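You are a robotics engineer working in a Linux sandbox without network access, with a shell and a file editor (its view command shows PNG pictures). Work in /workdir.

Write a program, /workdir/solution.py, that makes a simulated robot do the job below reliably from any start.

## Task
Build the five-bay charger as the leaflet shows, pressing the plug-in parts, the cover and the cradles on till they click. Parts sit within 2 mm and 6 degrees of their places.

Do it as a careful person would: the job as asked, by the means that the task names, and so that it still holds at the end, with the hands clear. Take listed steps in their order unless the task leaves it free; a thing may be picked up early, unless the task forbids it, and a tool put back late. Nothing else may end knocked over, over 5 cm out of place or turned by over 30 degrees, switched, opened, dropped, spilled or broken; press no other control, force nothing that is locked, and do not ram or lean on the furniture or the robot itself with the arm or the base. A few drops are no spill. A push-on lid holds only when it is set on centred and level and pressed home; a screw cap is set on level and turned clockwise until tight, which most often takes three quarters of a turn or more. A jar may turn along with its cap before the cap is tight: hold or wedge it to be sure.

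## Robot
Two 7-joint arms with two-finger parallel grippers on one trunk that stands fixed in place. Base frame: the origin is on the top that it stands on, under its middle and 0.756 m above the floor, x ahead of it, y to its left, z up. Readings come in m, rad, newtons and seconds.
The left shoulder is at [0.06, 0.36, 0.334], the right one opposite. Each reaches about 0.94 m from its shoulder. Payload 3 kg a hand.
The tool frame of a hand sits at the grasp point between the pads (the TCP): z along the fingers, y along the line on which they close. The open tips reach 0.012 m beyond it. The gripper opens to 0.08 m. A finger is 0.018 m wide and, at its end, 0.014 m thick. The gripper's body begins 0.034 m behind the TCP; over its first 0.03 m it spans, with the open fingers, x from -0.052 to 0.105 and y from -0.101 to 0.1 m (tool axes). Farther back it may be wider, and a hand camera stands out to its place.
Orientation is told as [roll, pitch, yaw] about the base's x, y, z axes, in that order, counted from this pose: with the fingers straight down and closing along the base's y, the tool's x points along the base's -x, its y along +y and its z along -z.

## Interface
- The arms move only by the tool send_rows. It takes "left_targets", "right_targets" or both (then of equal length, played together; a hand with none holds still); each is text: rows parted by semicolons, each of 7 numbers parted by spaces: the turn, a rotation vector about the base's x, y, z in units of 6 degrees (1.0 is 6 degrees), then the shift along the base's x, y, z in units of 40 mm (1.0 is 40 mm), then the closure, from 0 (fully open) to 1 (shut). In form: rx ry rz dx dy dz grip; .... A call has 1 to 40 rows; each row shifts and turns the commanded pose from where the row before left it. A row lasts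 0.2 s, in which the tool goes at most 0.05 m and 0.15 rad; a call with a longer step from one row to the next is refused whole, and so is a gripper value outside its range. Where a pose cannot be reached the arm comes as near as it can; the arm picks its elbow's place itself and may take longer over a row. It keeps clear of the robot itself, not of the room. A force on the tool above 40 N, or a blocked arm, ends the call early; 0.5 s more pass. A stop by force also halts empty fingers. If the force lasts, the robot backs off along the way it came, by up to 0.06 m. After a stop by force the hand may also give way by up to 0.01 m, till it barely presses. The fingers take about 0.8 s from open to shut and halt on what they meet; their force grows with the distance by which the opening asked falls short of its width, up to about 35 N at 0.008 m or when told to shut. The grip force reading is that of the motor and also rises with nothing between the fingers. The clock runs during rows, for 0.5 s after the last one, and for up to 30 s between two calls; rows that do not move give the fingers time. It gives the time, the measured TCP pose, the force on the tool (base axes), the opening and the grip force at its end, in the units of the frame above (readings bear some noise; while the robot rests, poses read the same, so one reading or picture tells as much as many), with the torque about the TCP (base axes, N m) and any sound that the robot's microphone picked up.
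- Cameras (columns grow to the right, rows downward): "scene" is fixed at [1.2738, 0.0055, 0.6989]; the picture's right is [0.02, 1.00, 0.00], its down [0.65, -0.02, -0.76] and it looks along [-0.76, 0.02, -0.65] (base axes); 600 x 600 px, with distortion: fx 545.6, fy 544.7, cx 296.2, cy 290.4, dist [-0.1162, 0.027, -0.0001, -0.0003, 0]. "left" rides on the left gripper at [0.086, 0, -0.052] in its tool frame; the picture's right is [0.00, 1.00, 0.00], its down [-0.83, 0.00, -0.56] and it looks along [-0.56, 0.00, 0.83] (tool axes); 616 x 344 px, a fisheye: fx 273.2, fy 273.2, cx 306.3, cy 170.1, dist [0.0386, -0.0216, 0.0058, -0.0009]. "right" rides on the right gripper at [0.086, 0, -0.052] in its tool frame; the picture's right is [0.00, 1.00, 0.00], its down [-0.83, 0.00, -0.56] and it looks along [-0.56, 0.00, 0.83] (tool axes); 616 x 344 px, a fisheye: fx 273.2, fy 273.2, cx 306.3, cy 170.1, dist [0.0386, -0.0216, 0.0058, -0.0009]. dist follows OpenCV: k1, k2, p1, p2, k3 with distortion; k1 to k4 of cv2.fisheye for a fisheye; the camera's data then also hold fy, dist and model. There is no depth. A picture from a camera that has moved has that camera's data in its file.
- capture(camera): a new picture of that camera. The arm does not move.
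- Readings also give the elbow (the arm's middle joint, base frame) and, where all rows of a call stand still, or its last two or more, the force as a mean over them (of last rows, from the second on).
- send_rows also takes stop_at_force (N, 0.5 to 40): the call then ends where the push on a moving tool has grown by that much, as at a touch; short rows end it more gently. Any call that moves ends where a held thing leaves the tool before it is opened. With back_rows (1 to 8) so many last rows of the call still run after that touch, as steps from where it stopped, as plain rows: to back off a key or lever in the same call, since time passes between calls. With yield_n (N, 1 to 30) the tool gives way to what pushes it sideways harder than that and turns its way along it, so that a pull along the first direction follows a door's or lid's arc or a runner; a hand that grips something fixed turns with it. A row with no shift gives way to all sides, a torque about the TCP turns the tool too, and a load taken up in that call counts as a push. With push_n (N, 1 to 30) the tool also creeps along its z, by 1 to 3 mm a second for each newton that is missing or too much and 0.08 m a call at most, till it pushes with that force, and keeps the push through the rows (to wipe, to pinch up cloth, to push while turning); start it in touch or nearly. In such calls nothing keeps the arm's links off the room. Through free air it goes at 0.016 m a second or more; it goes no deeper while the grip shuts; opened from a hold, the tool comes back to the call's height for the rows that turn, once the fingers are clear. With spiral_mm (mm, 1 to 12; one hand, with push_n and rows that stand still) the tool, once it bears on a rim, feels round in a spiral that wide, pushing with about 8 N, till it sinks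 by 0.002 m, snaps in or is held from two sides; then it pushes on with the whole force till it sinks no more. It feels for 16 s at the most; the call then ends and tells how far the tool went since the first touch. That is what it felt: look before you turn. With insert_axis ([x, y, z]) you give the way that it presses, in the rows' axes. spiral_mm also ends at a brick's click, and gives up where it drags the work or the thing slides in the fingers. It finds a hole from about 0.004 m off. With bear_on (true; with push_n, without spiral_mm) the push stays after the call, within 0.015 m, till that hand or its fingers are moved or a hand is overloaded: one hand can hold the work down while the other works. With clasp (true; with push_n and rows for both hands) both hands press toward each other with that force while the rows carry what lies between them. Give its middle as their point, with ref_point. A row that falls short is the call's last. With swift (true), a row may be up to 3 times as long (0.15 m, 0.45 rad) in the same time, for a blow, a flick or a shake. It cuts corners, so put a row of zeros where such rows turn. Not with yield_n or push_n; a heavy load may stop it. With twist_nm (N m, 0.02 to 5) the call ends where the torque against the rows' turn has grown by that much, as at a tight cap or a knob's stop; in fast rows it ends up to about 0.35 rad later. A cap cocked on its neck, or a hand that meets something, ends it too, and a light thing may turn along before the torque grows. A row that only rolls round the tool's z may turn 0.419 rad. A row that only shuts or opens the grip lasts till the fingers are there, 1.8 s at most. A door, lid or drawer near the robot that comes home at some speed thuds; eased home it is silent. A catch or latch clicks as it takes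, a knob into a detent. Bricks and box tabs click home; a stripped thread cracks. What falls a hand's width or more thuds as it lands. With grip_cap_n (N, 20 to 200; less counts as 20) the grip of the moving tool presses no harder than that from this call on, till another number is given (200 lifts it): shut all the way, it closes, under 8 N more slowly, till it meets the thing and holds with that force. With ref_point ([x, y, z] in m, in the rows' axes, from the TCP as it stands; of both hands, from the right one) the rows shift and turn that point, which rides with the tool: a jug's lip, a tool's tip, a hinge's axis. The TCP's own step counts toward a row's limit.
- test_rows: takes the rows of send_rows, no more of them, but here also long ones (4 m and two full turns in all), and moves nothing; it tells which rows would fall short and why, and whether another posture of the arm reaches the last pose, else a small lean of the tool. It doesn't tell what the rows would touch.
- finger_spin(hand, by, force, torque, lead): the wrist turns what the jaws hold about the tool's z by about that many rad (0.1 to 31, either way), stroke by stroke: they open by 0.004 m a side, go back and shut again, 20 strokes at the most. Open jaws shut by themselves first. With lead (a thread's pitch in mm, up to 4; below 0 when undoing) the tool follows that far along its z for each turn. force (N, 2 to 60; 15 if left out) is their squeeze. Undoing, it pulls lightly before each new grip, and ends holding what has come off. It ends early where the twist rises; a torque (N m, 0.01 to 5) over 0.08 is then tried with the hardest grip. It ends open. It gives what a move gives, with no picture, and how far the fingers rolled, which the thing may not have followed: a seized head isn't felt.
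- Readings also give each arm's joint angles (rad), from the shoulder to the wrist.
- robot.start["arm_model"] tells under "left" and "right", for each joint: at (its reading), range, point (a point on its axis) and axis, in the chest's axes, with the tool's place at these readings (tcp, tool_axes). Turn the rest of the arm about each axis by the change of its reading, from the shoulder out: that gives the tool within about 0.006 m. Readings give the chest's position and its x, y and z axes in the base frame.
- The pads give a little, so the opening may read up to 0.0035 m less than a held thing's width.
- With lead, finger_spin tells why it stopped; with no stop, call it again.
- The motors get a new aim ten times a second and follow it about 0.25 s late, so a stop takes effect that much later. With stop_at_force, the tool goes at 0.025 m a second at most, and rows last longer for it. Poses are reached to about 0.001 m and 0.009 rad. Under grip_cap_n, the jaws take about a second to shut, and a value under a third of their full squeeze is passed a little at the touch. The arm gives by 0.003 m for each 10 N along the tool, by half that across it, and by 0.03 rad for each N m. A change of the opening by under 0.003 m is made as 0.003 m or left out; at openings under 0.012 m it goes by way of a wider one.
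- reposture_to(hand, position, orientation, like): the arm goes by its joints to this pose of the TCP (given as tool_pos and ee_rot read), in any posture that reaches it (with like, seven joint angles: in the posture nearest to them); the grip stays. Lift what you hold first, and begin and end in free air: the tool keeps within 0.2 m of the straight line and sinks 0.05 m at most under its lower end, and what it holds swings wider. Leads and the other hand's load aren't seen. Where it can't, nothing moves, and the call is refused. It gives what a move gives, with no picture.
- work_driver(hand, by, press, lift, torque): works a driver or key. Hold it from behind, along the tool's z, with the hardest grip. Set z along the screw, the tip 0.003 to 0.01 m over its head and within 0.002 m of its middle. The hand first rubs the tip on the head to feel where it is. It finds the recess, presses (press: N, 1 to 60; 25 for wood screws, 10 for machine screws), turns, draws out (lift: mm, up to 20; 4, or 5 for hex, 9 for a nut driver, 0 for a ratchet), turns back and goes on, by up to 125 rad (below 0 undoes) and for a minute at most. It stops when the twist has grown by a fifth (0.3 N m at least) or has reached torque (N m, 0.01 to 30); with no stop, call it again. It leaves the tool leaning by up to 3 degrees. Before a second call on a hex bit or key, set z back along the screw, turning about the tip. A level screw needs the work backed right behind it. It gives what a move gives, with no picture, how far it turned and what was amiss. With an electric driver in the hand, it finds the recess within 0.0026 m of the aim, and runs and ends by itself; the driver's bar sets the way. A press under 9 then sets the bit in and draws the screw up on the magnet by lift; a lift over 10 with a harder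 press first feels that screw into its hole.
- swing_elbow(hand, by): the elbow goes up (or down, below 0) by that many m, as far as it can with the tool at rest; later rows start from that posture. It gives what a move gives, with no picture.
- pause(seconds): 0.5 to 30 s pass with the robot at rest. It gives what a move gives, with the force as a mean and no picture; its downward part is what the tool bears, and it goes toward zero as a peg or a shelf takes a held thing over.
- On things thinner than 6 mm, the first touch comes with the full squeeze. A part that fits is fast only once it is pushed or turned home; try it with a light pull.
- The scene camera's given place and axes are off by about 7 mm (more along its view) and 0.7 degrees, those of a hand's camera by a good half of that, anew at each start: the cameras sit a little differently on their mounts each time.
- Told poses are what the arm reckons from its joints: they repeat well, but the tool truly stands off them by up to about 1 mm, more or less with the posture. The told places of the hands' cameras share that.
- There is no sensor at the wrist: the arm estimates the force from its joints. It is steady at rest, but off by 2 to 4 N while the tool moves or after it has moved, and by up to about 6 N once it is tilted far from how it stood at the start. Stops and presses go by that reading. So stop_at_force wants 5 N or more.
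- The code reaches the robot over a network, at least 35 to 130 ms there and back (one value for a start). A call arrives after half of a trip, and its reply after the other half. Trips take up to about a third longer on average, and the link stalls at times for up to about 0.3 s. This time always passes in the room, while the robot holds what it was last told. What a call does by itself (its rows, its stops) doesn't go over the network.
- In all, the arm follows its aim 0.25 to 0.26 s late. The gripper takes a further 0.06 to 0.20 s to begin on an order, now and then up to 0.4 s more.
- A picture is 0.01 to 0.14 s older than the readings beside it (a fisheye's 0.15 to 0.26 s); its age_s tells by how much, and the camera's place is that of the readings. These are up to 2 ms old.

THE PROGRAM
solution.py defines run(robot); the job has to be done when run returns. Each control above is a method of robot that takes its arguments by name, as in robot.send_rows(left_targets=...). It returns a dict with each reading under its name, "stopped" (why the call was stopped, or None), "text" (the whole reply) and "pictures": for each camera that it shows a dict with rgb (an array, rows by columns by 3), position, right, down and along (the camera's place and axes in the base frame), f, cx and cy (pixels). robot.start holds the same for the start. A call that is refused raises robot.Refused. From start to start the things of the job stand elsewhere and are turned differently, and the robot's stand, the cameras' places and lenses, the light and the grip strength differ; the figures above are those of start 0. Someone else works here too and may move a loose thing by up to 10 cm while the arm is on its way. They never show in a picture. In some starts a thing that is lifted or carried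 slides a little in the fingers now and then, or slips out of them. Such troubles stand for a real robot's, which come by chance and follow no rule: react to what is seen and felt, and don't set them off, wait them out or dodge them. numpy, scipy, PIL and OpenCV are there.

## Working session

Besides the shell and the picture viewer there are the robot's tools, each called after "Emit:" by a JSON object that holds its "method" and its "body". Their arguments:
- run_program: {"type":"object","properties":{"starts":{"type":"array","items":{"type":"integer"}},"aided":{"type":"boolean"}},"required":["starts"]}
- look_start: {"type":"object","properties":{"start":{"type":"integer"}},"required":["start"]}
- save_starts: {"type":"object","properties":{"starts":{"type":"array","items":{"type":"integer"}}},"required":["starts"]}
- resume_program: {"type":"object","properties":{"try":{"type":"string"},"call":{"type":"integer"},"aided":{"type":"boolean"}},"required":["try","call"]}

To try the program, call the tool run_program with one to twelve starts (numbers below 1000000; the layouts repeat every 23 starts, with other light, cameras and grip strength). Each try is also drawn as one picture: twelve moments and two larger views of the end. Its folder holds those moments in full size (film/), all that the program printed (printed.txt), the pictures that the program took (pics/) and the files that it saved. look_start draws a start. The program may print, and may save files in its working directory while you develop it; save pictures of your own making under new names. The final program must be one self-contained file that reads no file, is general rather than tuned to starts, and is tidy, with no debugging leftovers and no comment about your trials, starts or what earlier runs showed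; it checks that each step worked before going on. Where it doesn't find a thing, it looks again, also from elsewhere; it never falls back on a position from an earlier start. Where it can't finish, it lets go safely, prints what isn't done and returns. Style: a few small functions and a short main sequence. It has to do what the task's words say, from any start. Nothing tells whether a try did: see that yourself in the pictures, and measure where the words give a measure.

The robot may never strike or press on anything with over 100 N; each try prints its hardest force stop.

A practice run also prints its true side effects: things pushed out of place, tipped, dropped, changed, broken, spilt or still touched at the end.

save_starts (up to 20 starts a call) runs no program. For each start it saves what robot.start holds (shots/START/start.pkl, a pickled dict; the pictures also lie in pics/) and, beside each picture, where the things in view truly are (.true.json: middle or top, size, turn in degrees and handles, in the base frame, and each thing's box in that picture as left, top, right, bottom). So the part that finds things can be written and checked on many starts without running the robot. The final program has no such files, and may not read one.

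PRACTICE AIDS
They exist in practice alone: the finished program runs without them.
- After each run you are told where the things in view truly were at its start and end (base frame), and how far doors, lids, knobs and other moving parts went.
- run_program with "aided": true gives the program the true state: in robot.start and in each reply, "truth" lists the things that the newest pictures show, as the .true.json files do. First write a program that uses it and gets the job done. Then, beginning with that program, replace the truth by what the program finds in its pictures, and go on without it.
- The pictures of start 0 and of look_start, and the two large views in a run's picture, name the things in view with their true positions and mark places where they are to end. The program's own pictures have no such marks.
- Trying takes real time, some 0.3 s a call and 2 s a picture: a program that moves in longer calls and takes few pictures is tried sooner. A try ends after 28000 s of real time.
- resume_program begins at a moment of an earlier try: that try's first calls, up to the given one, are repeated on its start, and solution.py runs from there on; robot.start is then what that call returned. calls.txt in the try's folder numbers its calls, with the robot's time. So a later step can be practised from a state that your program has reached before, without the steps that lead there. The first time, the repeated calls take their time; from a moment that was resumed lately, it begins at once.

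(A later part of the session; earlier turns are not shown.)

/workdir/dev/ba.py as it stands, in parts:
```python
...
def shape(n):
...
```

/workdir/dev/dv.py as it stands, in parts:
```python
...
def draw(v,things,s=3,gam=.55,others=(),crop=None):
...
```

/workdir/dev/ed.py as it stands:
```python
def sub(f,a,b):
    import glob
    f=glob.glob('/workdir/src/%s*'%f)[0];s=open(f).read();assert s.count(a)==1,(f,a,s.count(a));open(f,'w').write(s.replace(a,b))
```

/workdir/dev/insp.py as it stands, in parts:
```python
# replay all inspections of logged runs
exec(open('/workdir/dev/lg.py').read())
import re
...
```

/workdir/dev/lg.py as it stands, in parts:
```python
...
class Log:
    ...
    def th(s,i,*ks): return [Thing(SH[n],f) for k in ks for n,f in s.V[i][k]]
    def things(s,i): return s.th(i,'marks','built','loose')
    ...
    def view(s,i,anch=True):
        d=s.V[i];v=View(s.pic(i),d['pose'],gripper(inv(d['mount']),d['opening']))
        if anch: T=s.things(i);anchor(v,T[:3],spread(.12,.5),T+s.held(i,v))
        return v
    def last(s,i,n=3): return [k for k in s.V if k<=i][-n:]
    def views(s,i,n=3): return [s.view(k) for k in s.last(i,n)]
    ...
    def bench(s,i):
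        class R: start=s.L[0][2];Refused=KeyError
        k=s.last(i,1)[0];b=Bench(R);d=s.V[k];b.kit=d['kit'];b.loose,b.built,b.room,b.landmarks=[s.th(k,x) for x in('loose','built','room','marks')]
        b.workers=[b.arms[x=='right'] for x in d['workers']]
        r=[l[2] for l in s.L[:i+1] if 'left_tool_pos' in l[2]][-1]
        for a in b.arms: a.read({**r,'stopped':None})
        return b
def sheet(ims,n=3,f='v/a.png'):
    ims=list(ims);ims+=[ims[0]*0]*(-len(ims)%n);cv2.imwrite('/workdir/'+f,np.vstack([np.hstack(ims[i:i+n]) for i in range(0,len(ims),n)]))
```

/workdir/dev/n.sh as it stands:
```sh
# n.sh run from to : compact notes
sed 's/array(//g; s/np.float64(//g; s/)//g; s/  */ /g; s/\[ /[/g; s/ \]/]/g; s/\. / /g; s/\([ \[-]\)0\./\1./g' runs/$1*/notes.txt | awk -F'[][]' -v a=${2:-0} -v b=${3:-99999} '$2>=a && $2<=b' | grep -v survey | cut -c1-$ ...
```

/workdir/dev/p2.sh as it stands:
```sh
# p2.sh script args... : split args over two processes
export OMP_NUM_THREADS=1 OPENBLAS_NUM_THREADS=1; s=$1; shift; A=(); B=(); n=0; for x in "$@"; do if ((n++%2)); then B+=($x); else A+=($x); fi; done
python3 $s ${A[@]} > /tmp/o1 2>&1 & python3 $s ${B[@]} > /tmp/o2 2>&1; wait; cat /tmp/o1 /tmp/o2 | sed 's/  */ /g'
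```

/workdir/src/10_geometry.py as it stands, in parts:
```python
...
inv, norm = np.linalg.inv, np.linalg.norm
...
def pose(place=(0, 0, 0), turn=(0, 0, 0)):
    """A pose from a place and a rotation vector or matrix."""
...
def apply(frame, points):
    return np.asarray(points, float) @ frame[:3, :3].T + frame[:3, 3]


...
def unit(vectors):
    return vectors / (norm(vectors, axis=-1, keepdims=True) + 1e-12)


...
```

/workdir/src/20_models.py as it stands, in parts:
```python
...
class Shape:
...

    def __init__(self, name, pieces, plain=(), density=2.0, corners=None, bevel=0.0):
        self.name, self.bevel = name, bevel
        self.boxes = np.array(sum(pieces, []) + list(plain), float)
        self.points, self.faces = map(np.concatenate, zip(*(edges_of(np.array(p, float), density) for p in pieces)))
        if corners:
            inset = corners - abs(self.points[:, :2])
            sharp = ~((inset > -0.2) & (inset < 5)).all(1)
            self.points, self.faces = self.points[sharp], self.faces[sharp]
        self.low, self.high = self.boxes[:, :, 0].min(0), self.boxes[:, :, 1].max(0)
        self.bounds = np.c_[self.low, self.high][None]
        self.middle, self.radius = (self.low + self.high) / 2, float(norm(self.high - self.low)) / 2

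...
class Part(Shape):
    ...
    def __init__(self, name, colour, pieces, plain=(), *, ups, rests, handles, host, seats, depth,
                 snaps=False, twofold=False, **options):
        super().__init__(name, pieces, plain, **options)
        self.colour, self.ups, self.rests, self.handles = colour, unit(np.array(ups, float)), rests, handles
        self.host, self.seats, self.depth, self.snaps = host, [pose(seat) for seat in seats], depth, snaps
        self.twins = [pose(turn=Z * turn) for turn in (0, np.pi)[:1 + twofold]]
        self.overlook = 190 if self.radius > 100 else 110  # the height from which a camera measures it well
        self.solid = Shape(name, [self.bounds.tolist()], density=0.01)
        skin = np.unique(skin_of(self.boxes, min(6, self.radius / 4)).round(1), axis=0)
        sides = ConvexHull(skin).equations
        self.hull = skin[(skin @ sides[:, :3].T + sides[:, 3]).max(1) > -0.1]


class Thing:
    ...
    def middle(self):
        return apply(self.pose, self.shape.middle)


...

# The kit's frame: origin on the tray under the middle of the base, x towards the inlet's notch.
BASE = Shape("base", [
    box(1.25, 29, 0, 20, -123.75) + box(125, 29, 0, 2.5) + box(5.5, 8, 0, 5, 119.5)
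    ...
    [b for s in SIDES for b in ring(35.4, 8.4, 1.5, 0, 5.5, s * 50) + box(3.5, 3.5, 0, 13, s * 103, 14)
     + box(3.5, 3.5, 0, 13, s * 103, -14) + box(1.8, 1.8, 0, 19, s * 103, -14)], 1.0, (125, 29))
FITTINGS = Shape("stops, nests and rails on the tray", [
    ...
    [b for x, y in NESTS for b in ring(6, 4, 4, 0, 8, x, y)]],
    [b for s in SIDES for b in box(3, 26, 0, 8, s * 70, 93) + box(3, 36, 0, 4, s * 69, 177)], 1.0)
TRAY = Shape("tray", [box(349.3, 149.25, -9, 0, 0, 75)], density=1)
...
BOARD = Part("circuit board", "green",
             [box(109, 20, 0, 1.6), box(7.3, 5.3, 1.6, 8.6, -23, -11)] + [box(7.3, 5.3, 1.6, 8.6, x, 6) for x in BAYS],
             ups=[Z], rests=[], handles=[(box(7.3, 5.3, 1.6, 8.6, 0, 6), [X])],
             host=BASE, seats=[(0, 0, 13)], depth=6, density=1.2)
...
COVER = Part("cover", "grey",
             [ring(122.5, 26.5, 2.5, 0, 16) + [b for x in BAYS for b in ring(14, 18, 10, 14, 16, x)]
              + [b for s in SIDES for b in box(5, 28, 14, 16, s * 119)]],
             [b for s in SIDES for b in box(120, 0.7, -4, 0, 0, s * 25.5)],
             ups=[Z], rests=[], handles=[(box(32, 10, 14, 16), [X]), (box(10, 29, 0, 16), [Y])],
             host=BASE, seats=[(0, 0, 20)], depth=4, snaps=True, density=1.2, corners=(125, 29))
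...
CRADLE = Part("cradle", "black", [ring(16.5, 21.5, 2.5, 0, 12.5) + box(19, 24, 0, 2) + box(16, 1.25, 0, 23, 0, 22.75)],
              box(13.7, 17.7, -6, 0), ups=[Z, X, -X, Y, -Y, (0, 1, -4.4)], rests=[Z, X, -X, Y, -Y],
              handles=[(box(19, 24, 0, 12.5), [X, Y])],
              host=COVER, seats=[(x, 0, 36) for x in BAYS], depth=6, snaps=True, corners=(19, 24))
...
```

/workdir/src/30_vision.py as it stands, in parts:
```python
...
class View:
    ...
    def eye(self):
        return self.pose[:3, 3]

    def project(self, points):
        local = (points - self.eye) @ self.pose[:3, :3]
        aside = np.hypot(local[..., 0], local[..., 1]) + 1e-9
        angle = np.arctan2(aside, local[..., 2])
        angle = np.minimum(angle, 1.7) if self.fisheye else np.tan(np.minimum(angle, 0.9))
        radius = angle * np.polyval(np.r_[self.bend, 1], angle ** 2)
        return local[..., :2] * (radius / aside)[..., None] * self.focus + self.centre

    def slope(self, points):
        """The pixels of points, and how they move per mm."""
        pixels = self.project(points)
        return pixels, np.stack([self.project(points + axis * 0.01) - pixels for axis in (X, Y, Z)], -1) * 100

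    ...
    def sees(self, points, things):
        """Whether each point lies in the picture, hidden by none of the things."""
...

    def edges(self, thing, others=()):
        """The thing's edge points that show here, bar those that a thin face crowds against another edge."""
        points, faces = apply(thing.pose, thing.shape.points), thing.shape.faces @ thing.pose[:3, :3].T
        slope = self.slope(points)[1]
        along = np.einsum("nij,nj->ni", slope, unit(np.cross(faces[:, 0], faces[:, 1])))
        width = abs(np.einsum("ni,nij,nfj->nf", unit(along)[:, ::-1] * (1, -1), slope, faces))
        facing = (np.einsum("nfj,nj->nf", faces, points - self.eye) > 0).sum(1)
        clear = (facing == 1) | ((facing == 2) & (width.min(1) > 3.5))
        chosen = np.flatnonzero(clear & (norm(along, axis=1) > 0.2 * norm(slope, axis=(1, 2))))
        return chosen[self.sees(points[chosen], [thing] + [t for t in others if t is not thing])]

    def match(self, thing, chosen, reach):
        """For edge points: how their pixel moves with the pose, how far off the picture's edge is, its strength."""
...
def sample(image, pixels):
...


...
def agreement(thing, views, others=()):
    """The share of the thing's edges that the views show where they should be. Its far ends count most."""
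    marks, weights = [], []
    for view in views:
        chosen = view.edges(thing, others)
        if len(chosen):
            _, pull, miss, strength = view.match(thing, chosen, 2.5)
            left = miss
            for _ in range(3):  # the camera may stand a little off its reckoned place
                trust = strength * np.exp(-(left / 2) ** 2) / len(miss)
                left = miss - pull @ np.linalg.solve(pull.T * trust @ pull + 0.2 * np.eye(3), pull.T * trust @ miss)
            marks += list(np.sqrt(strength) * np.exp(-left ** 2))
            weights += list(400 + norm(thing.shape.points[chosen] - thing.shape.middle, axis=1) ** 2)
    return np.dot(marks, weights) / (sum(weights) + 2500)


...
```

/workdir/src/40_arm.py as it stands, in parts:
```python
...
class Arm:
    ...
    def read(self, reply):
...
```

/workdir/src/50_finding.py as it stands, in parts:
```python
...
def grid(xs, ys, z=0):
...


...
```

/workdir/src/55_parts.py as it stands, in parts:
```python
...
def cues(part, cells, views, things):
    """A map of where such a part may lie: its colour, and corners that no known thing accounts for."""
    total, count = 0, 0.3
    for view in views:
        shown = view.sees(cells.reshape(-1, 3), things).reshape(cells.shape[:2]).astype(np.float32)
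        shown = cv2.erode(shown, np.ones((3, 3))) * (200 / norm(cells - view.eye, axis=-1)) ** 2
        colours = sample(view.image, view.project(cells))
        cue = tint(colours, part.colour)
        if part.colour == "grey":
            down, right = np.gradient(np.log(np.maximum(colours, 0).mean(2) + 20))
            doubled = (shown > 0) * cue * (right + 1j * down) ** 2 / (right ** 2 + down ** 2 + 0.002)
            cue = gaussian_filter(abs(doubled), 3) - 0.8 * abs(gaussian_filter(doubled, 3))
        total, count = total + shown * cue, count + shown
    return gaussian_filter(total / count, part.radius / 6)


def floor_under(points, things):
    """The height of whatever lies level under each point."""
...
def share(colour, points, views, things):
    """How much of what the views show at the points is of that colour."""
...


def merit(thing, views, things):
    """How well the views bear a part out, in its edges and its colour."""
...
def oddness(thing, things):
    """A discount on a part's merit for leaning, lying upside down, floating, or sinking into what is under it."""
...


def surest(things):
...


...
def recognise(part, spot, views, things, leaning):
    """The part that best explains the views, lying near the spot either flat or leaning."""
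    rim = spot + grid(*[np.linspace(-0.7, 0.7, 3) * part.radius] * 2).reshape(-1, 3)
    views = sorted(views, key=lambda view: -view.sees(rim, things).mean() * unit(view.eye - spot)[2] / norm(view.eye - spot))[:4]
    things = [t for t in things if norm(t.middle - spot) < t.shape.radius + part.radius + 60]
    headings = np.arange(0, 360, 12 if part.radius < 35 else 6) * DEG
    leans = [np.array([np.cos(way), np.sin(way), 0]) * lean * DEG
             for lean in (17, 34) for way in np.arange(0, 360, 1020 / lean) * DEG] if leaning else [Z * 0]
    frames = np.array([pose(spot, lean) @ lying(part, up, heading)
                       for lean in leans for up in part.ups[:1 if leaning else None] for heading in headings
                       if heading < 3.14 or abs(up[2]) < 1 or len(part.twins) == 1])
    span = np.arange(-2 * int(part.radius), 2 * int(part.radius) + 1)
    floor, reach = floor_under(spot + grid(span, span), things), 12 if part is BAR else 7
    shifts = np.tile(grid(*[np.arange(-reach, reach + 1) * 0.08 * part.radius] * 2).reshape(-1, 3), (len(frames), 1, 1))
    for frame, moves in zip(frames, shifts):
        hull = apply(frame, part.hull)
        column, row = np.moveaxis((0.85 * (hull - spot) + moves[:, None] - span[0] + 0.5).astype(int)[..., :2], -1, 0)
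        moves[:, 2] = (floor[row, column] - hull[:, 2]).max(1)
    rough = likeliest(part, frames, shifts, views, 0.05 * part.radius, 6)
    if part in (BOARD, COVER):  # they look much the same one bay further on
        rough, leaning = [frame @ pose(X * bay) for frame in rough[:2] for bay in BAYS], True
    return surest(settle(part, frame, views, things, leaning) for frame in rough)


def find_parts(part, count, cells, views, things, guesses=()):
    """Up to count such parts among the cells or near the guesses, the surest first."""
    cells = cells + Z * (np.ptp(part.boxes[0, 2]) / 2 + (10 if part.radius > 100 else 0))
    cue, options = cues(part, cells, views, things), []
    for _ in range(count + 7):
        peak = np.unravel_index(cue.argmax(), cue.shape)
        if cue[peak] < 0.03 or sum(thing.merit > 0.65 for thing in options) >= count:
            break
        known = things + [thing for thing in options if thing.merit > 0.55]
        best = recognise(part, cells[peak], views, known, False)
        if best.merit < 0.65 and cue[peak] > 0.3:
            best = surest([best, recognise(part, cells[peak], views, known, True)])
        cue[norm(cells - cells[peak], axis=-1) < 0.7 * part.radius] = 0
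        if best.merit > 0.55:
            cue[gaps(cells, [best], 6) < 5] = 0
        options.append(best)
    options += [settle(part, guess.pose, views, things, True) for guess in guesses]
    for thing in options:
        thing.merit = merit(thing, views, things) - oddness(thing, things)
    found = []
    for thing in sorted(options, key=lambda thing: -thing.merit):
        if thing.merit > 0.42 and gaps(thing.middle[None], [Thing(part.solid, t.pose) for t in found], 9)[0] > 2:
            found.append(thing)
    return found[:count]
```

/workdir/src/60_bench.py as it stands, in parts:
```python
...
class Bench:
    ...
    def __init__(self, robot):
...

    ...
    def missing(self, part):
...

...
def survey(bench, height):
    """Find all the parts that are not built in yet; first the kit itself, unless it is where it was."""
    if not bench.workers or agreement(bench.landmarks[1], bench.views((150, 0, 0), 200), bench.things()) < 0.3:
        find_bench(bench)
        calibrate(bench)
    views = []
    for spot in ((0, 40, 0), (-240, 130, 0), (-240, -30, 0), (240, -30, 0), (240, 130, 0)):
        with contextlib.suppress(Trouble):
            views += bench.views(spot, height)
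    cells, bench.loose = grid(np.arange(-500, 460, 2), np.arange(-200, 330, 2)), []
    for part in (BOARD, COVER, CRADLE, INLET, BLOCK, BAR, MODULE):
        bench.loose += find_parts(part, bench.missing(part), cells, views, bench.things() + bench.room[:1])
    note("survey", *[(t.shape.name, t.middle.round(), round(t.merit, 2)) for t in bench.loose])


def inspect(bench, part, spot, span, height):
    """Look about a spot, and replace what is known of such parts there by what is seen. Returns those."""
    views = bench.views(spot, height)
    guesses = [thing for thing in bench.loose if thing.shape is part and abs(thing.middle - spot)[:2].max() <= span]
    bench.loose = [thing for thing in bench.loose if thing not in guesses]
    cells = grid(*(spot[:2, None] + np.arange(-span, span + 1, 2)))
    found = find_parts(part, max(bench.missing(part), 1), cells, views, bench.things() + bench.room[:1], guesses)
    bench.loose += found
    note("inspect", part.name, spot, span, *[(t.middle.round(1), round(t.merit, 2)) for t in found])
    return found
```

View /workdir/v/a.png

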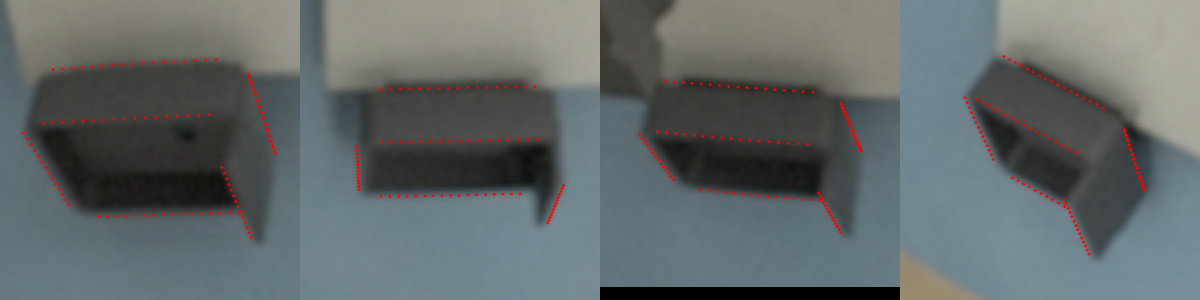

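```bash
cd /workdir; cat > /tmp/a.py <<'E'
exec(open('/workdir/dev/lg.py').read())
ims=[]
for run,i,c in (('015_start5',891,(-356.9,140.7,12.3)),('015_start7',639,(-89.7,-92.5,8.9)),('015_start5',651,(-104.9,-71,14.4)),('015_start2',667,(-282,177.6,14.3))):
    L=Log(run);V=L.views(i);b=L.bench(i);b.loose=[];T=b.things()+b.room[:1];c=np.array(c)
    t=surest([recognise(CRADLE,c,V,T,l) for l in (0,1)]);print(run,round(t.merit,2),round(oddness(t,T),2))
    for v in V:
        ch=v.edges(t,T);P,pull,miss,st=v.match(t,ch,2.5)
        print('  ',v.eye.round(),len(ch),'agr %.2f st %.2f |miss| %.2f'%(agreement(t,[v],T),np.sqrt(st).mean(),np.median(abs(miss))))
        s=3;im=draw(v,[],s,.6)
        for u,m,w in zip((v.project(P)+.5)*s-.5,miss,st): cv2.circle(im,tuple(np.round(u*4).astype(int)),4,(255,0,0) if w<.3 else (0,0,255) if abs(m)>1 else (0,255,0),-1,cv2.LINE_AA,2)
        r=140;q=(v.project(c)*s).astype(int);im=cv2.copyMakeBorder(im,r,r,r,r,0);ims.append(im[q[1]:q[1]+2*r,q[0]:q[0]+2*r])
sheet([ims[3*k+j] for j in range(3) for k in range(4)],4)
E
python3 /tmp/a.py | sed 's/np.float64//g; s/[()]//g'
```

```text
015_start5 0.48 0.08
   [-302.  153.  140.] 141 agr 0.48 st 0.54 |miss| 0.20
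   [-357.  118.  125.] 134 agr 0.59 st 0.72 |miss| 0.37
   [-412.  155.  140.] 93 agr 0.60 st 0.74 |miss| 0.31
015_start7 0.48 0.08
   [-121.   -8.  124.] 120 agr 0.51 st 0.69 |miss| 0.47
   [-115.  -74.  123.] 155 agr 0.55 st 0.59 |miss| 0.63
   [-176. -103.  123.] 134 agr 0.59 st 0.71 |miss| 0.37
015_start5 0.55 0.0
   [-121. -151.  128.] 155 agr 0.61 st 0.73 |miss| 0.22
   [-93. -90. 128.] 124 agr 0.65 st 0.82 |miss| 0.15
   [-26. -97. 128.] 169 agr 0.42 st 0.61 |miss| 0.56
015_start2 0.56 0.0
   [-226.  244.  127.] 169 agr 0.45 st 0.71 |miss| 0.52
   [-280.  205.  127.] 124 agr 0.62 st 0.82 |miss| 1.31
   [-335.  244.  127.] 155 agr 0.62 st 0.80 |miss| 0.35
```

View /workdir/v/a.png

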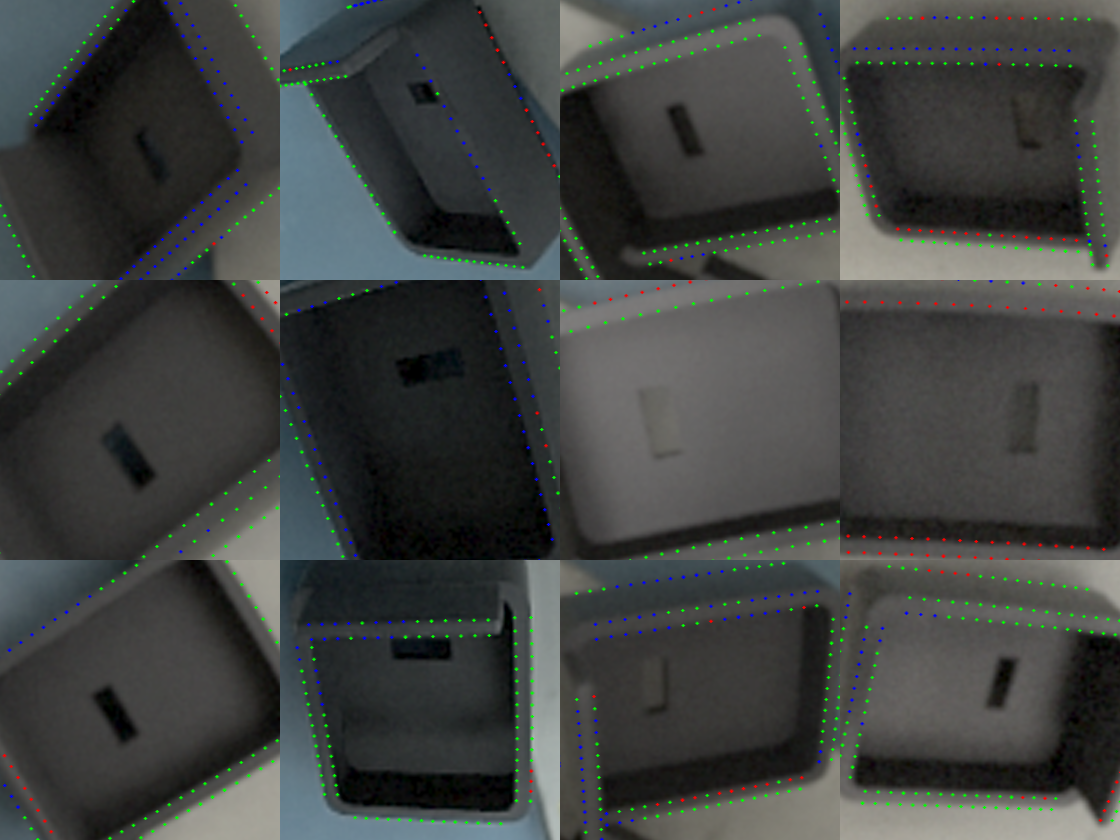

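```bash
cd /workdir; cat > /tmp/a.py <<'E'
exec(open('/workdir/dev/lg.py').read())
L=Log('015_start5');ims=[]
_r=recognise
def recognise(*a):
    t=_r(*a);T=a[3];V=a[2];ins=apply(t.pose, CRADLE.points + 0.2 * CRADLE.faces.sum(1))[::3]
    print(a[1],a[4],t.middle.round(),t.pose[:3,2].round(2),'m %.2f all %.2f share %.2f odd %.2f'%(t.merit,merit(t,V,T),share('black',ins,V,T),oddness(t,T)),[len(v.edges(t,T)) for v in V]);return t
for i,c in ((61,(-205,54,9)),(883,(-506,-183,15))):
    V=L.views(i,15);b=L.bench(i);b.loose=[t for t in L.th(L.last(i+8,1)[0],'loose') if t.shape in (BOARD,COVER)];T=b.things()+b.room[:1]
    F=find_parts(CRADLE,b.missing(CRADLE),grid(np.arange(-500, 460, 2), np.arange(-200, 330, 2)),V,T);c=np.array(c,float)
    VV=sorted(V,key=lambda v:-v.sees(c[None],T)[0]*1./norm(v.eye-c) if 0 else (not v.sees(c[None],T)[0],norm(v.eye-c)))[:4];ims+=[draw(v,F,2,.8,crop=(c,150)) for v in VV]
sheet(ims,4)
E
python3 /tmp/a.py | sed 's/np.float64//g; s/[()]//g; s/\b0\././g; s/, / /g; s/  */ /g'
```

```text
[-320. -22. 6.25] False [-316. -21. 14.] [ . -. 1.] m .65 all .67 share .96 odd .00 [0 0 93 20 81 107 93 93 107 0 0 0 0 0 0]
[-104. -70. 6.25] False [-105. -71. 14.] [-. . 1.] m .70 all .67 share .93 odd .00 [100 105 107 104 10 0 106 93 93 0 0 0 0 0 0]
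[-206. 52. 6.25] False [-205. 54. 9.] [ . -.22 -.98] m .62 all .59 share .96 odd .05 [50 0 63 76 76 65 76 0 93 0 0 0 0 0 0]
[-206. 52. 6.25] True [-205. 55. 14.] [.03 .09 1. ] m .34 all .54 share .94 odd .21 [46 0 73 107 79 90 107 0 107 0 0 0 0 0 0]
[-318. -80. 6.25] False [-319. -68. 9.] [-.01 -.22 -.97] m .35 all .42 share .77 odd .05 [0 0 81 14 54 64 80 66 67 0 0 0 0 0 0]
[-318. -80. 6.25] True [-319. -87. 10.] [-.01 -.44 .9 ] m .43 all .50 share .86 odd .08 [0 0 102 44 105 87 100 106 93 0 0 0 0 0 0]
[74. -2. 6.25] False [63. 12. 35.] [-. -. 1.] m .32 all .30 share .91 odd .00 [107 107 106 72 99 19 106 0 0 16 0 0 24 10 103]
[74. -2. 6.25] True [53. -7. 34.] [ .02 -.66 .76] m .29 all .32 share .93 odd .08 [95 98 54 14 42 14 90 38 0 15 0 0 5 2 101]
[-354. 140. 6.25] False [-357. 141. 15.] [. . 1.] m .30 all .30 share .85 odd .00 [0 0 0 104 107 79 17 0 0 0 0 0 0 0 0]
[-354. 140. 6.25] True [-356. 141. 12.] [-.42 .01 .91] m .50 all .59 share .97 odd .09 [0 0 0 93 93 93 20 0 0 0 0 0 0 0 0]
[-22. . 6.25] False [-17. 7. 17.] [. .01 1. ] m .41 all .37 share .89 odd .01 [101 90 104 66 105 102 104 72 81 0 0 0 0 0 23]
[-22. . 6.25] True [-9. 7. 32.] [-.15 .51 .85] m .31 all .30 share .82 odd .08 [79 90 107 50 107 77 79 86 36 0 0 0 0 0 41]
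[-70. -2. 6.25] False [-51. -20. 27.] [ .02 -1. -. ] m .37 all .30 share .60 odd .00 [76 77 82 77 82 82 94 37 65 0 0 0 0 0 2]
[-70. -2. 6.25] True [-67. -6. 22.] [.16 .45 .88] m .27 all .29 share .83 odd .08 [107 62 76 93 76 93 76 93 76 0 0 0 0 0 0]
[16. -2. 6.25] False [ -5. -19. 27.] [-. -1. .] m .38 all .36 share .60 odd .00 [87 76 79 76 79 61 80 37 31 0 0 0 0 0 75]
[16. -2. 6.25] True [41. -6. 22.] [.12 .5 .86] m .31 all .32 share .84 odd .08 [93 93 76 8 93 70 76 56 14 10 0 0 6 8 79]
[-46. -2. 6.25] False [-32. -20. 27.] [-.03 -1. . ] m .39 all .31 share .58 odd .00 [76 76 82 84 82 69 82 37 65 0 0 0 0 0 46]
[-46. -2. 6.25] True [-58. -7. 20.] [.16 .45 .88] m .25 all .27 share .84 odd .08 [103 62 76 90 76 89 76 89 76 0 0 0 0 0 0]
[50. -2. 6.25] False [38. -2. 26.] [.01 1. . ] m .40 all .32 share .87 odd .00 [90 97 98 3 97 56 99 42 14 0 0 0 0 0 102]
[50. -2. 6.25] True [41. -5. 22.] [.15 .48 .86] m .32 all .32 share .84 odd .08 [93 93 76 8 93 70 76 55 14 10 0 0 6 8 62]
[-318. -46. 6.25] False [-318. -62. 14.] [-. -. 1.] m .30 all .31 share .70 odd .00 [0 0 79 5 69 69 79 79 77 0 0 0 0 0 0]
[-318. -46. 6.25] True [-316. -65. 22.] [ .23 -.11 .97] m .24 all .30 share .70 odd .08 [0 0 79 11 60 77 78 65 78 0 0 0 0 0 0]
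[-318. -82. 6.25] False [-318. -75. 14.] [-. . 1.] m .31 all .29 share .62 odd .00 [0 0 104 37 101 43 104 106 79 0 0 0 0 96 93]
[-318. -82. 6.25] True [-319. -87. 10.] [-.01 -.43 .9 ] m .50 all .50 share .84 odd .08 [0 0 100 39 105 17 99 106 79 0 0 0 0 85 85]
[-354. 140. 6.25] False [-351. 139. 14.] [. . 1.] m .27 all .27 share .79 odd .00 [0 0 0 105 107 62 0 0 0 0 0 0 0 88 8]
[-354. 140. 6.25] True [-357. 141. 12.] [-.41 . .91] m .53 all .60 share .94 odd .08 [0 0 0 93 93 93 0 0 0 0 0 0 0 50 4]
[-376. 130. 6.25] False [-355. 148. 9.] [ .12 -.19 -.97] m .27 all .33 share .72 odd .05 [0 0 0 92 77 62 0 0 0 0 0 0 0 34 7]
[-376. 130. 6.25] True [-357. 141. 12.] [-.41 . .91] m .53 all .60 share .94 odd .08 [0 0 0 93 93 93 0 0 0 0 0 0 0 50 4]
[-338. 158. 6.25] False [-351. 140. 14.] [. . 1.] m .30 all .30 share .79 odd .00 [0 0 0 105 107 62 0 0 0 0 0 0 0 88 10]
[-338. 158. 6.25] True [-357. 141. 12.] [-.41 .01 .91] m .53 all .61 share .94 odd .08 [0 0 0 93 93 93 0 0 0 0 0 0 0 50 4]
[-342. -82. 6.25] False [-319. -75. 14.] [-. . 1.] m .29 all .29 share .62 odd .00 [0 0 104 34 101 43 103 106 79 0 0 0 0 98 94]
[-342. -82. 6.25] True [-319. -87. 10.] [-.01 -.43 .9 ] m .50 all .50 share .84 odd .08 [0 0 100 40 105 17 99 106 79 0 0 0 0 85 85]
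[-500. -180. 6.25] False [-506. -183. 15.] [-.01 -1. -. ] m .56 all .56 share .84 odd .00 [0 0 0 0 0 0 84 76 0 0 0 0 0 49 28]
[-500. -180. 6.25] True [-509. -162. 14.] [-.01 -.6 .8 ] m .16 all .29 share .75 odd .08 [0 0 0 0 10 0 76 93 8 0 0 0 0 30 0]
[-294. -82. 6.25] False [-317. -74. 14.] [-. . 1.] m .33 all .30 share .63 odd .00 [0 0 104 40 101 51 104 107 93 0 0 0 0 95 93]
[-294. -82. 6.25] True [-319. -87. 10.] [-.01 -.43 .9 ] m .50 all .49 share .84 odd .08 [0 0 100 40 105 17 99 106 79 0 0 0 0 85 85]
[-330. 134. 6.25] False [-352. 137. 14.] [ . -. 1.] m .23 all .25 share .73 odd .00 [0 0 0 93 93 76 0 0 0 0 0 0 0 85 3]
[-330. 134. 6.25] True [-357. 141. 12.] [-.42 . .91] m .54 all .60 share .94 odd .08 [0 0 0 93 93 93 0 0 0 0 0 0 0 50 4]
[-356. 116. 6.25] False [-357. 141. 15.] [. . 1.] m .28 all .26 share .82 odd .00 [0 0 0 104 107 62 0 0 0 0 0 0 0 80 6]
[-356. 116. 6.25] True [-357. 140. 12.] [-.4 -.03 .92] m .49 all .56 share .94 odd .08 [0 0 0 93 93 93 0 0 0 0 0 0 0 50 4]
```

View /workdir/v/a.png

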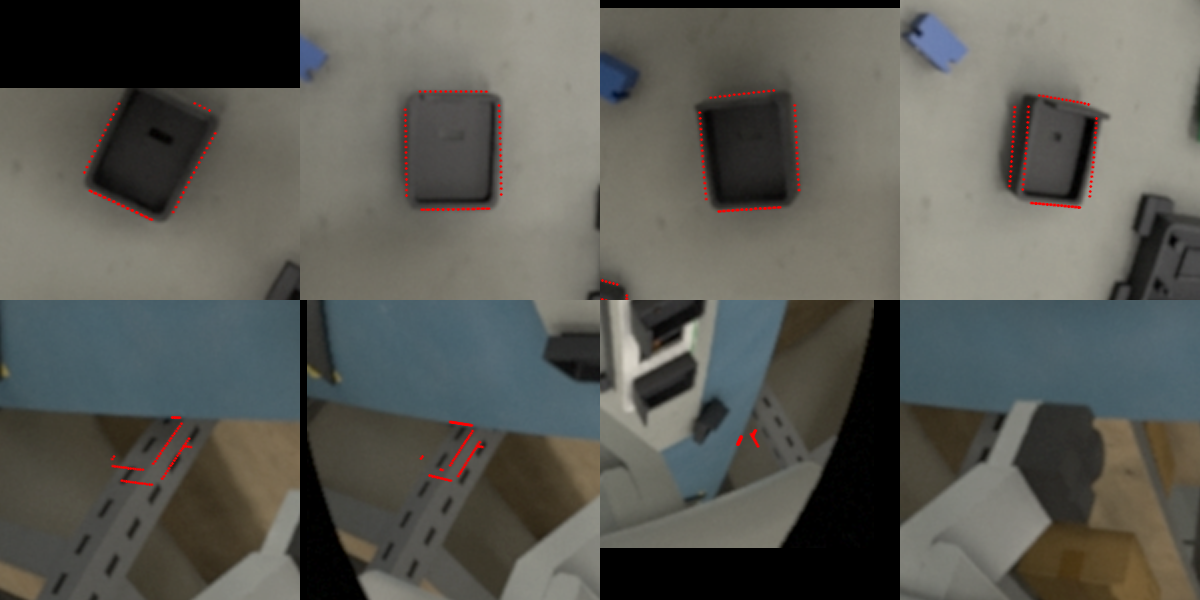

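```bash
cd /workdir; cp -r src src_bak3; python3 - <<'E'
exec(open('dev/ed.py').read())
sub('20','''    def __init__(self, name, pieces, plain=(), density=2.0, corners=None, bevel=0.0):
        self.name, self.bevel = name, bevel''','''    def __init__(self, name, pieces, plain=(), density=2.0, corners=None, bevel=0.0, colour=None):
        self.name, self.bevel, self.colour = name, bevel, colour''')
sub('20','''        super().__init__(name, pieces, plain, **options)
        self.colour, self.ups, self.rests, self.handles = colour, unit(np.array(ups, float)), rests, handles''','''        super().__init__(name, pieces, plain, colour=colour, **options)
        self.ups, self.rests, self.handles = unit(np.array(ups, float)), rests, handles''')
sub('20',''', 1.0, (125, 29))''',''', 1.0, (125, 29), colour="black")''')
sub('20','''s * 69, 177)], 1.0)''','''s * 69, 177)], 1.0, colour="black")''')
sub('30','''    def edges(self, thing, others=()):''','''    def facing(self, thing):
        """For each of the thing's edge points, how many of its two faces are turned to the camera."""
        sight = thing.shape.points - apply(inv(thing.pose), self.eye)
        return (np.einsum("nfj,nj->nf", thing.shape.faces, sight) > 0).sum(1)

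    def edges(self, thing, others=()):''')
sub('30','''        slope = self.slope(points)[1]
''','''        slope, facing = self.slope(points)[1], self.facing(thing)
''')
sub('30','''        facing = (np.einsum("nfj,nj->nf", faces, points - self.eye) > 0).sum(1)
''','')
sub('30','''    """The share of the thing's edges that the views show where they should be. Its far ends count most."""''','''    """The share of the thing's edges that the views show in place. Its far ends count most, faint creases least."""''')
sub('30','''            weights += list(400 + norm(thing.shape.points[chosen] - thing.shape.middle, axis=1) ** 2)''','''            excuse = 0.75 * (view.facing(thing)[chosen] == 2) * (1 - strength)
            weights += list((400 + norm(thing.shape.points[chosen] - thing.shape.middle, axis=1) ** 2) * (1 - excuse))''')
sub('50','''        colours = sample(view.image, view.project(cells))
        cue = tint''','''        colours = sample(view.image, view.project(cells + Z * height))
        cue = tint''')
sub('50','''    total, count = 0, 0.3
''','''    total, count, height = 0, 0.3, np.ptp(part.boxes[0, 2]) / 2 + 10 * (part.radius > 100) - 1
''')
sub('50','''def find_parts(part, count, cells, views, things, guesses=()):
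    """Up to count such parts among the cells or near the guesses, the surest first."""
    cells = cells + Z * (np.ptp(part.boxes[0, 2]) / 2 + (10 if part.radius > 100 else 0))
''','''def find_parts(part, count, area, views, things, guesses=()):
    """Up to count such parts in the area or near the guesses, the surest first."""
    cells = grid(*(np.arange(low - 2, high + 3, 2) for low, high in np.clip(area, AREA[:, :1], AREA[:, 1:])))
    cells[..., 2] = floor_under(cells, [thing for thing in things if thing.shape.colour != part.colour]) + 1
''')
sub('50','''    rim = spot + grid(*[np.linspace(-0.7, 0.7, 3) * part.radius] * 2).reshape(-1, 3)''','''    rim = spot + grid(*[np.linspace(-0.7, 0.7, 3) * part.radius] * 2, 5).reshape(-1, 3)''')
sub('20','''
# The kit's frame''','''AREA = np.array([(-470, 440), (-170, 325)])  # where loose parts may lie

# The kit's frame''')
sub('60','''    cells, bench.loose = grid(np.arange(-500, 460, 2), np.arange(-200, 330, 2)), []
''','''    bench.loose = []
''')
sub('60','bench.missing(part), cells, views','bench.missing(part), AREA, views')
sub('60','''    cells = grid(*(spot[:2, None] + np.arange(-span, span + 1, 2)))
    found = find_parts(part, max(bench.missing(part), 1), cells, views''','''    area = spot[:2, None] + (-span, span)
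    found = find_parts(part, max(bench.missing(part), 1), area, views''')
E
time bash dev/p2.sh dev/insp.py 015_start5 015_start7 015_start2 015_start14 2>&1 | sed 's/  */ /g'
```

```text
== 015_start5 SURVEY 61 ['cradle'] bo.73 co.68 cr.67 cr.67 cr.55!![[ 0.1 -1.5 -4.1] dy0 dt167 t0] cr.50 in.78 bl.60 bl.59 bl.58 bl.57 bl.57 ba.76 ba.69 mo.49!![[-4.6 0.5 0.5] dy-2 dt-180 t180] | in.74 ba.73 ba.62 bo.77 mo.58 mo.63 bl.67 bl.67 bl.64 bl.70 bl.66 bl.66 bl.76 bl.65 bl.67 bl.63 bl.68 co.59 cr.58 SURVEY 645 ['cradle'] cr.65 cr.61 cr.59 cr.53 | cr.56 691cr.43!![[-164.5 41.2 -26.2] dy0 dt90 t0] SURVEY 727 ['cradle'] cr.62 cr.60 cr.52 | cr.79 769crNONE SURVEY 805 ['cradle'] cr.59 cr.50 | cr.66 847crNONE SURVEY 883 [] cr.57!![[-187.8 -94.9 6.8] dy-91 dt63 t27] cr.53 | cr.52 923crNONE 929cr.58!![[-308.9 -230.1 1.7] dy0 dt63 t27] SURVEY 965 [] cr.55!![[-173. -95. 6.5] dy-97 dt63 t27] | 971crNONE 977cr.58!![[-295.6 -204. 2.2] dy0 dt63 t27] SURVEY 1013 [] cr.56!![[-171.5 -93.7 6.3] dy-96 dt63 t27] | 1019crNONE 1025cr.57!![[-294.4 -204.3 1.8] dy0 dt63 t27] 336s
== 015_start2 SURVEY 61 [] bo.69 co.71 cr.79 cr.74 cr.70 cr.68 cr.55 in.83 bl.60 bl.57 bl.57 bl.56 bl.49!![[-0.5 0.5 2.3] dy0 dt11 t79] ba.71 ba.69 mo.67 | in.73 ba.75 ba.79 bo.72 bo.75 bo.71 mo.66 bl.58 bl.73 bl.72 bl.72 bl.75 bl.73 bl.72 bl.73 bl.55 co.64 cr.60 cr.75 cr.62 cr.60 cr.58 66s
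== 015_start7 SURVEY 61 ['cradle'] bo.82 co.68 cr.84 cr.78 cr.68 cr.55 in.84 bl.72 bl.70 bl.67 bl.67 bl.65 ba.84 ba.80 mo.58!![[-0.4 -0. 0.2] dy-1 dt7 t0] | in.81 ba.75 ba.76 bo.82 mo.60 bl.75 bl.75 bl.80 bl.73 344blNONE 350bl.75,0.72!![[1.3 2. 0.9] dy0 dt0 t90],0.70 bl.70 bl.77 bl.76 bl.76 bl.71 bl.76 bl.71 bl.65 bl.78 co.61 cr.66 cr.50 cr.78 cr.73 cr.69 cr.67 87s
== 015_start14 SURVEY 61 [] bo.80 co.68 cr.79 cr.76 cr.74 cr.67 cr.60 in.58 bl.68 bl.66 bl.63 bl.62 bl.59 ba.84 ba.82 mo.56!![[-0.6 -0.7 0.6] dy5 dt0 t0] | in.75 ba.74 ba.87 bo.85 mo.59 bl.75 bl.77 bl.73 bl.71 bl.74 bl.71,0.68 bl.76 bl.75 bl.78 bl.67 bl.76 bl.79 bl.75 bl.77 co.63 cr.69 cr.78 cr.63 694crNONE SURVEY 730 [] cr.76 cr.71 cr.59 | cr.66 cr.73 cr.70 93sTraceback (most recent call last):
  File "<stdin>", line 24, in <module>
  File "<string>", line 3, in sub
AssertionError: ('/workdir/src/50_finding.py', '        colours = sample(view.image, view.project(cells))\n        cue = tint', 0)

real	6m42.302s
user	9m36.857s
sys	0m4.185s
```

```bash
cd /workdir && ls && wc -l src/* && diff -r src src_bak3 && cat src/55_parts.py
```

```text
__pycache__
camlib.py
dev
mont.py
pics
runs
shots
solution.py
src
src_bak1
src_bak2
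src_bak3
start0
tab.py
v
  120 src/10_geometry.py
  164 src/20_models.py
  183 src/30_vision.py
  140 src/40_arm.py
   79 src/50_finding.py
  143 src/55_parts.py
  189 src/60_bench.py
  137 src/70_planning.py
  224 src/80_skills.py
 1379 total
diff -r src/20_models.py src_bak3/20_models.py
10,11c10,11
<     def __init__(self, name, pieces, plain=(), density=2.0, corners=None, bevel=0.0, colour=None):
<         self.name, self.bevel, self.colour = name, bevel, colour
---
>     def __init__(self, name, pieces, plain=(), density=2.0, corners=None, bevel=0.0):
>         self.name, self.bevel = name, bevel
40,41c40,41
<         super().__init__(name, pieces, plain, colour=colour, **options)
<         self.ups, self.rests, self.handles = unit(np.array(ups, float)), rests, handles
---
>         super().__init__(name, pieces, plain, **options)
>         self.colour, self.ups, self.rests, self.handles = colour, unit(np.array(ups, float)), rests, handles
71c71
<      + box(3.5, 3.5, 0, 13, s * 103, -14) + box(1.8, 1.8, 0, 19, s * 103, -14)], 1.0, (125, 29), colour="black")
---
>      + box(3.5, 3.5, 0, 13, s * 103, -14) + box(1.8, 1.8, 0, 19, s * 103, -14)], 1.0, (125, 29))
76c76
<     [b for s in SIDES for b in box(3, 26, 0, 8, s * 70, 93) + box(3, 36, 0, 4, s * 69, 177)], 1.0, colour="black")
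---
>     [b for s in SIDES for b in box(3, 26, 0, 8, s * 70, 93) + box(3, 36, 0, 4, s * 69, 177)], 1.0)
diff -r src/30_vision.py src_bak3/30_vision.py
67,71d66
<     def facing(self, thing):
<         """For each of the thing's edge points, how many of its two faces are turned to the camera."""
<         sight = thing.shape.points - apply(inv(thing.pose), self.eye)
<         return (np.einsum("nfj,nj->nf", thing.shape.faces, sight) > 0).sum(1)
< 
75c70
<         slope, facing = self.slope(points)[1], self.facing(thing)
---
>         slope = self.slope(points)[1]
77a73
>         facing = (np.einsum("nfj,nj->nf", faces, points - self.eye) > 0).sum(1)
142c138
<     """The share of the thing's edges that the views show in place. Its far ends count most, faint creases least."""
---
>     """The share of the thing's edges that the views show where they should be. Its far ends count most."""
153,154c149
<             excuse = 0.75 * (view.facing(thing)[chosen] == 2) * (1 - strength)
<             weights += list((400 + norm(thing.shape.points[chosen] - thing.shape.middle, axis=1) ** 2) * (1 - excuse))
---
>             weights += list(400 + norm(thing.shape.points[chosen] - thing.shape.middle, axis=1) ** 2)
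```

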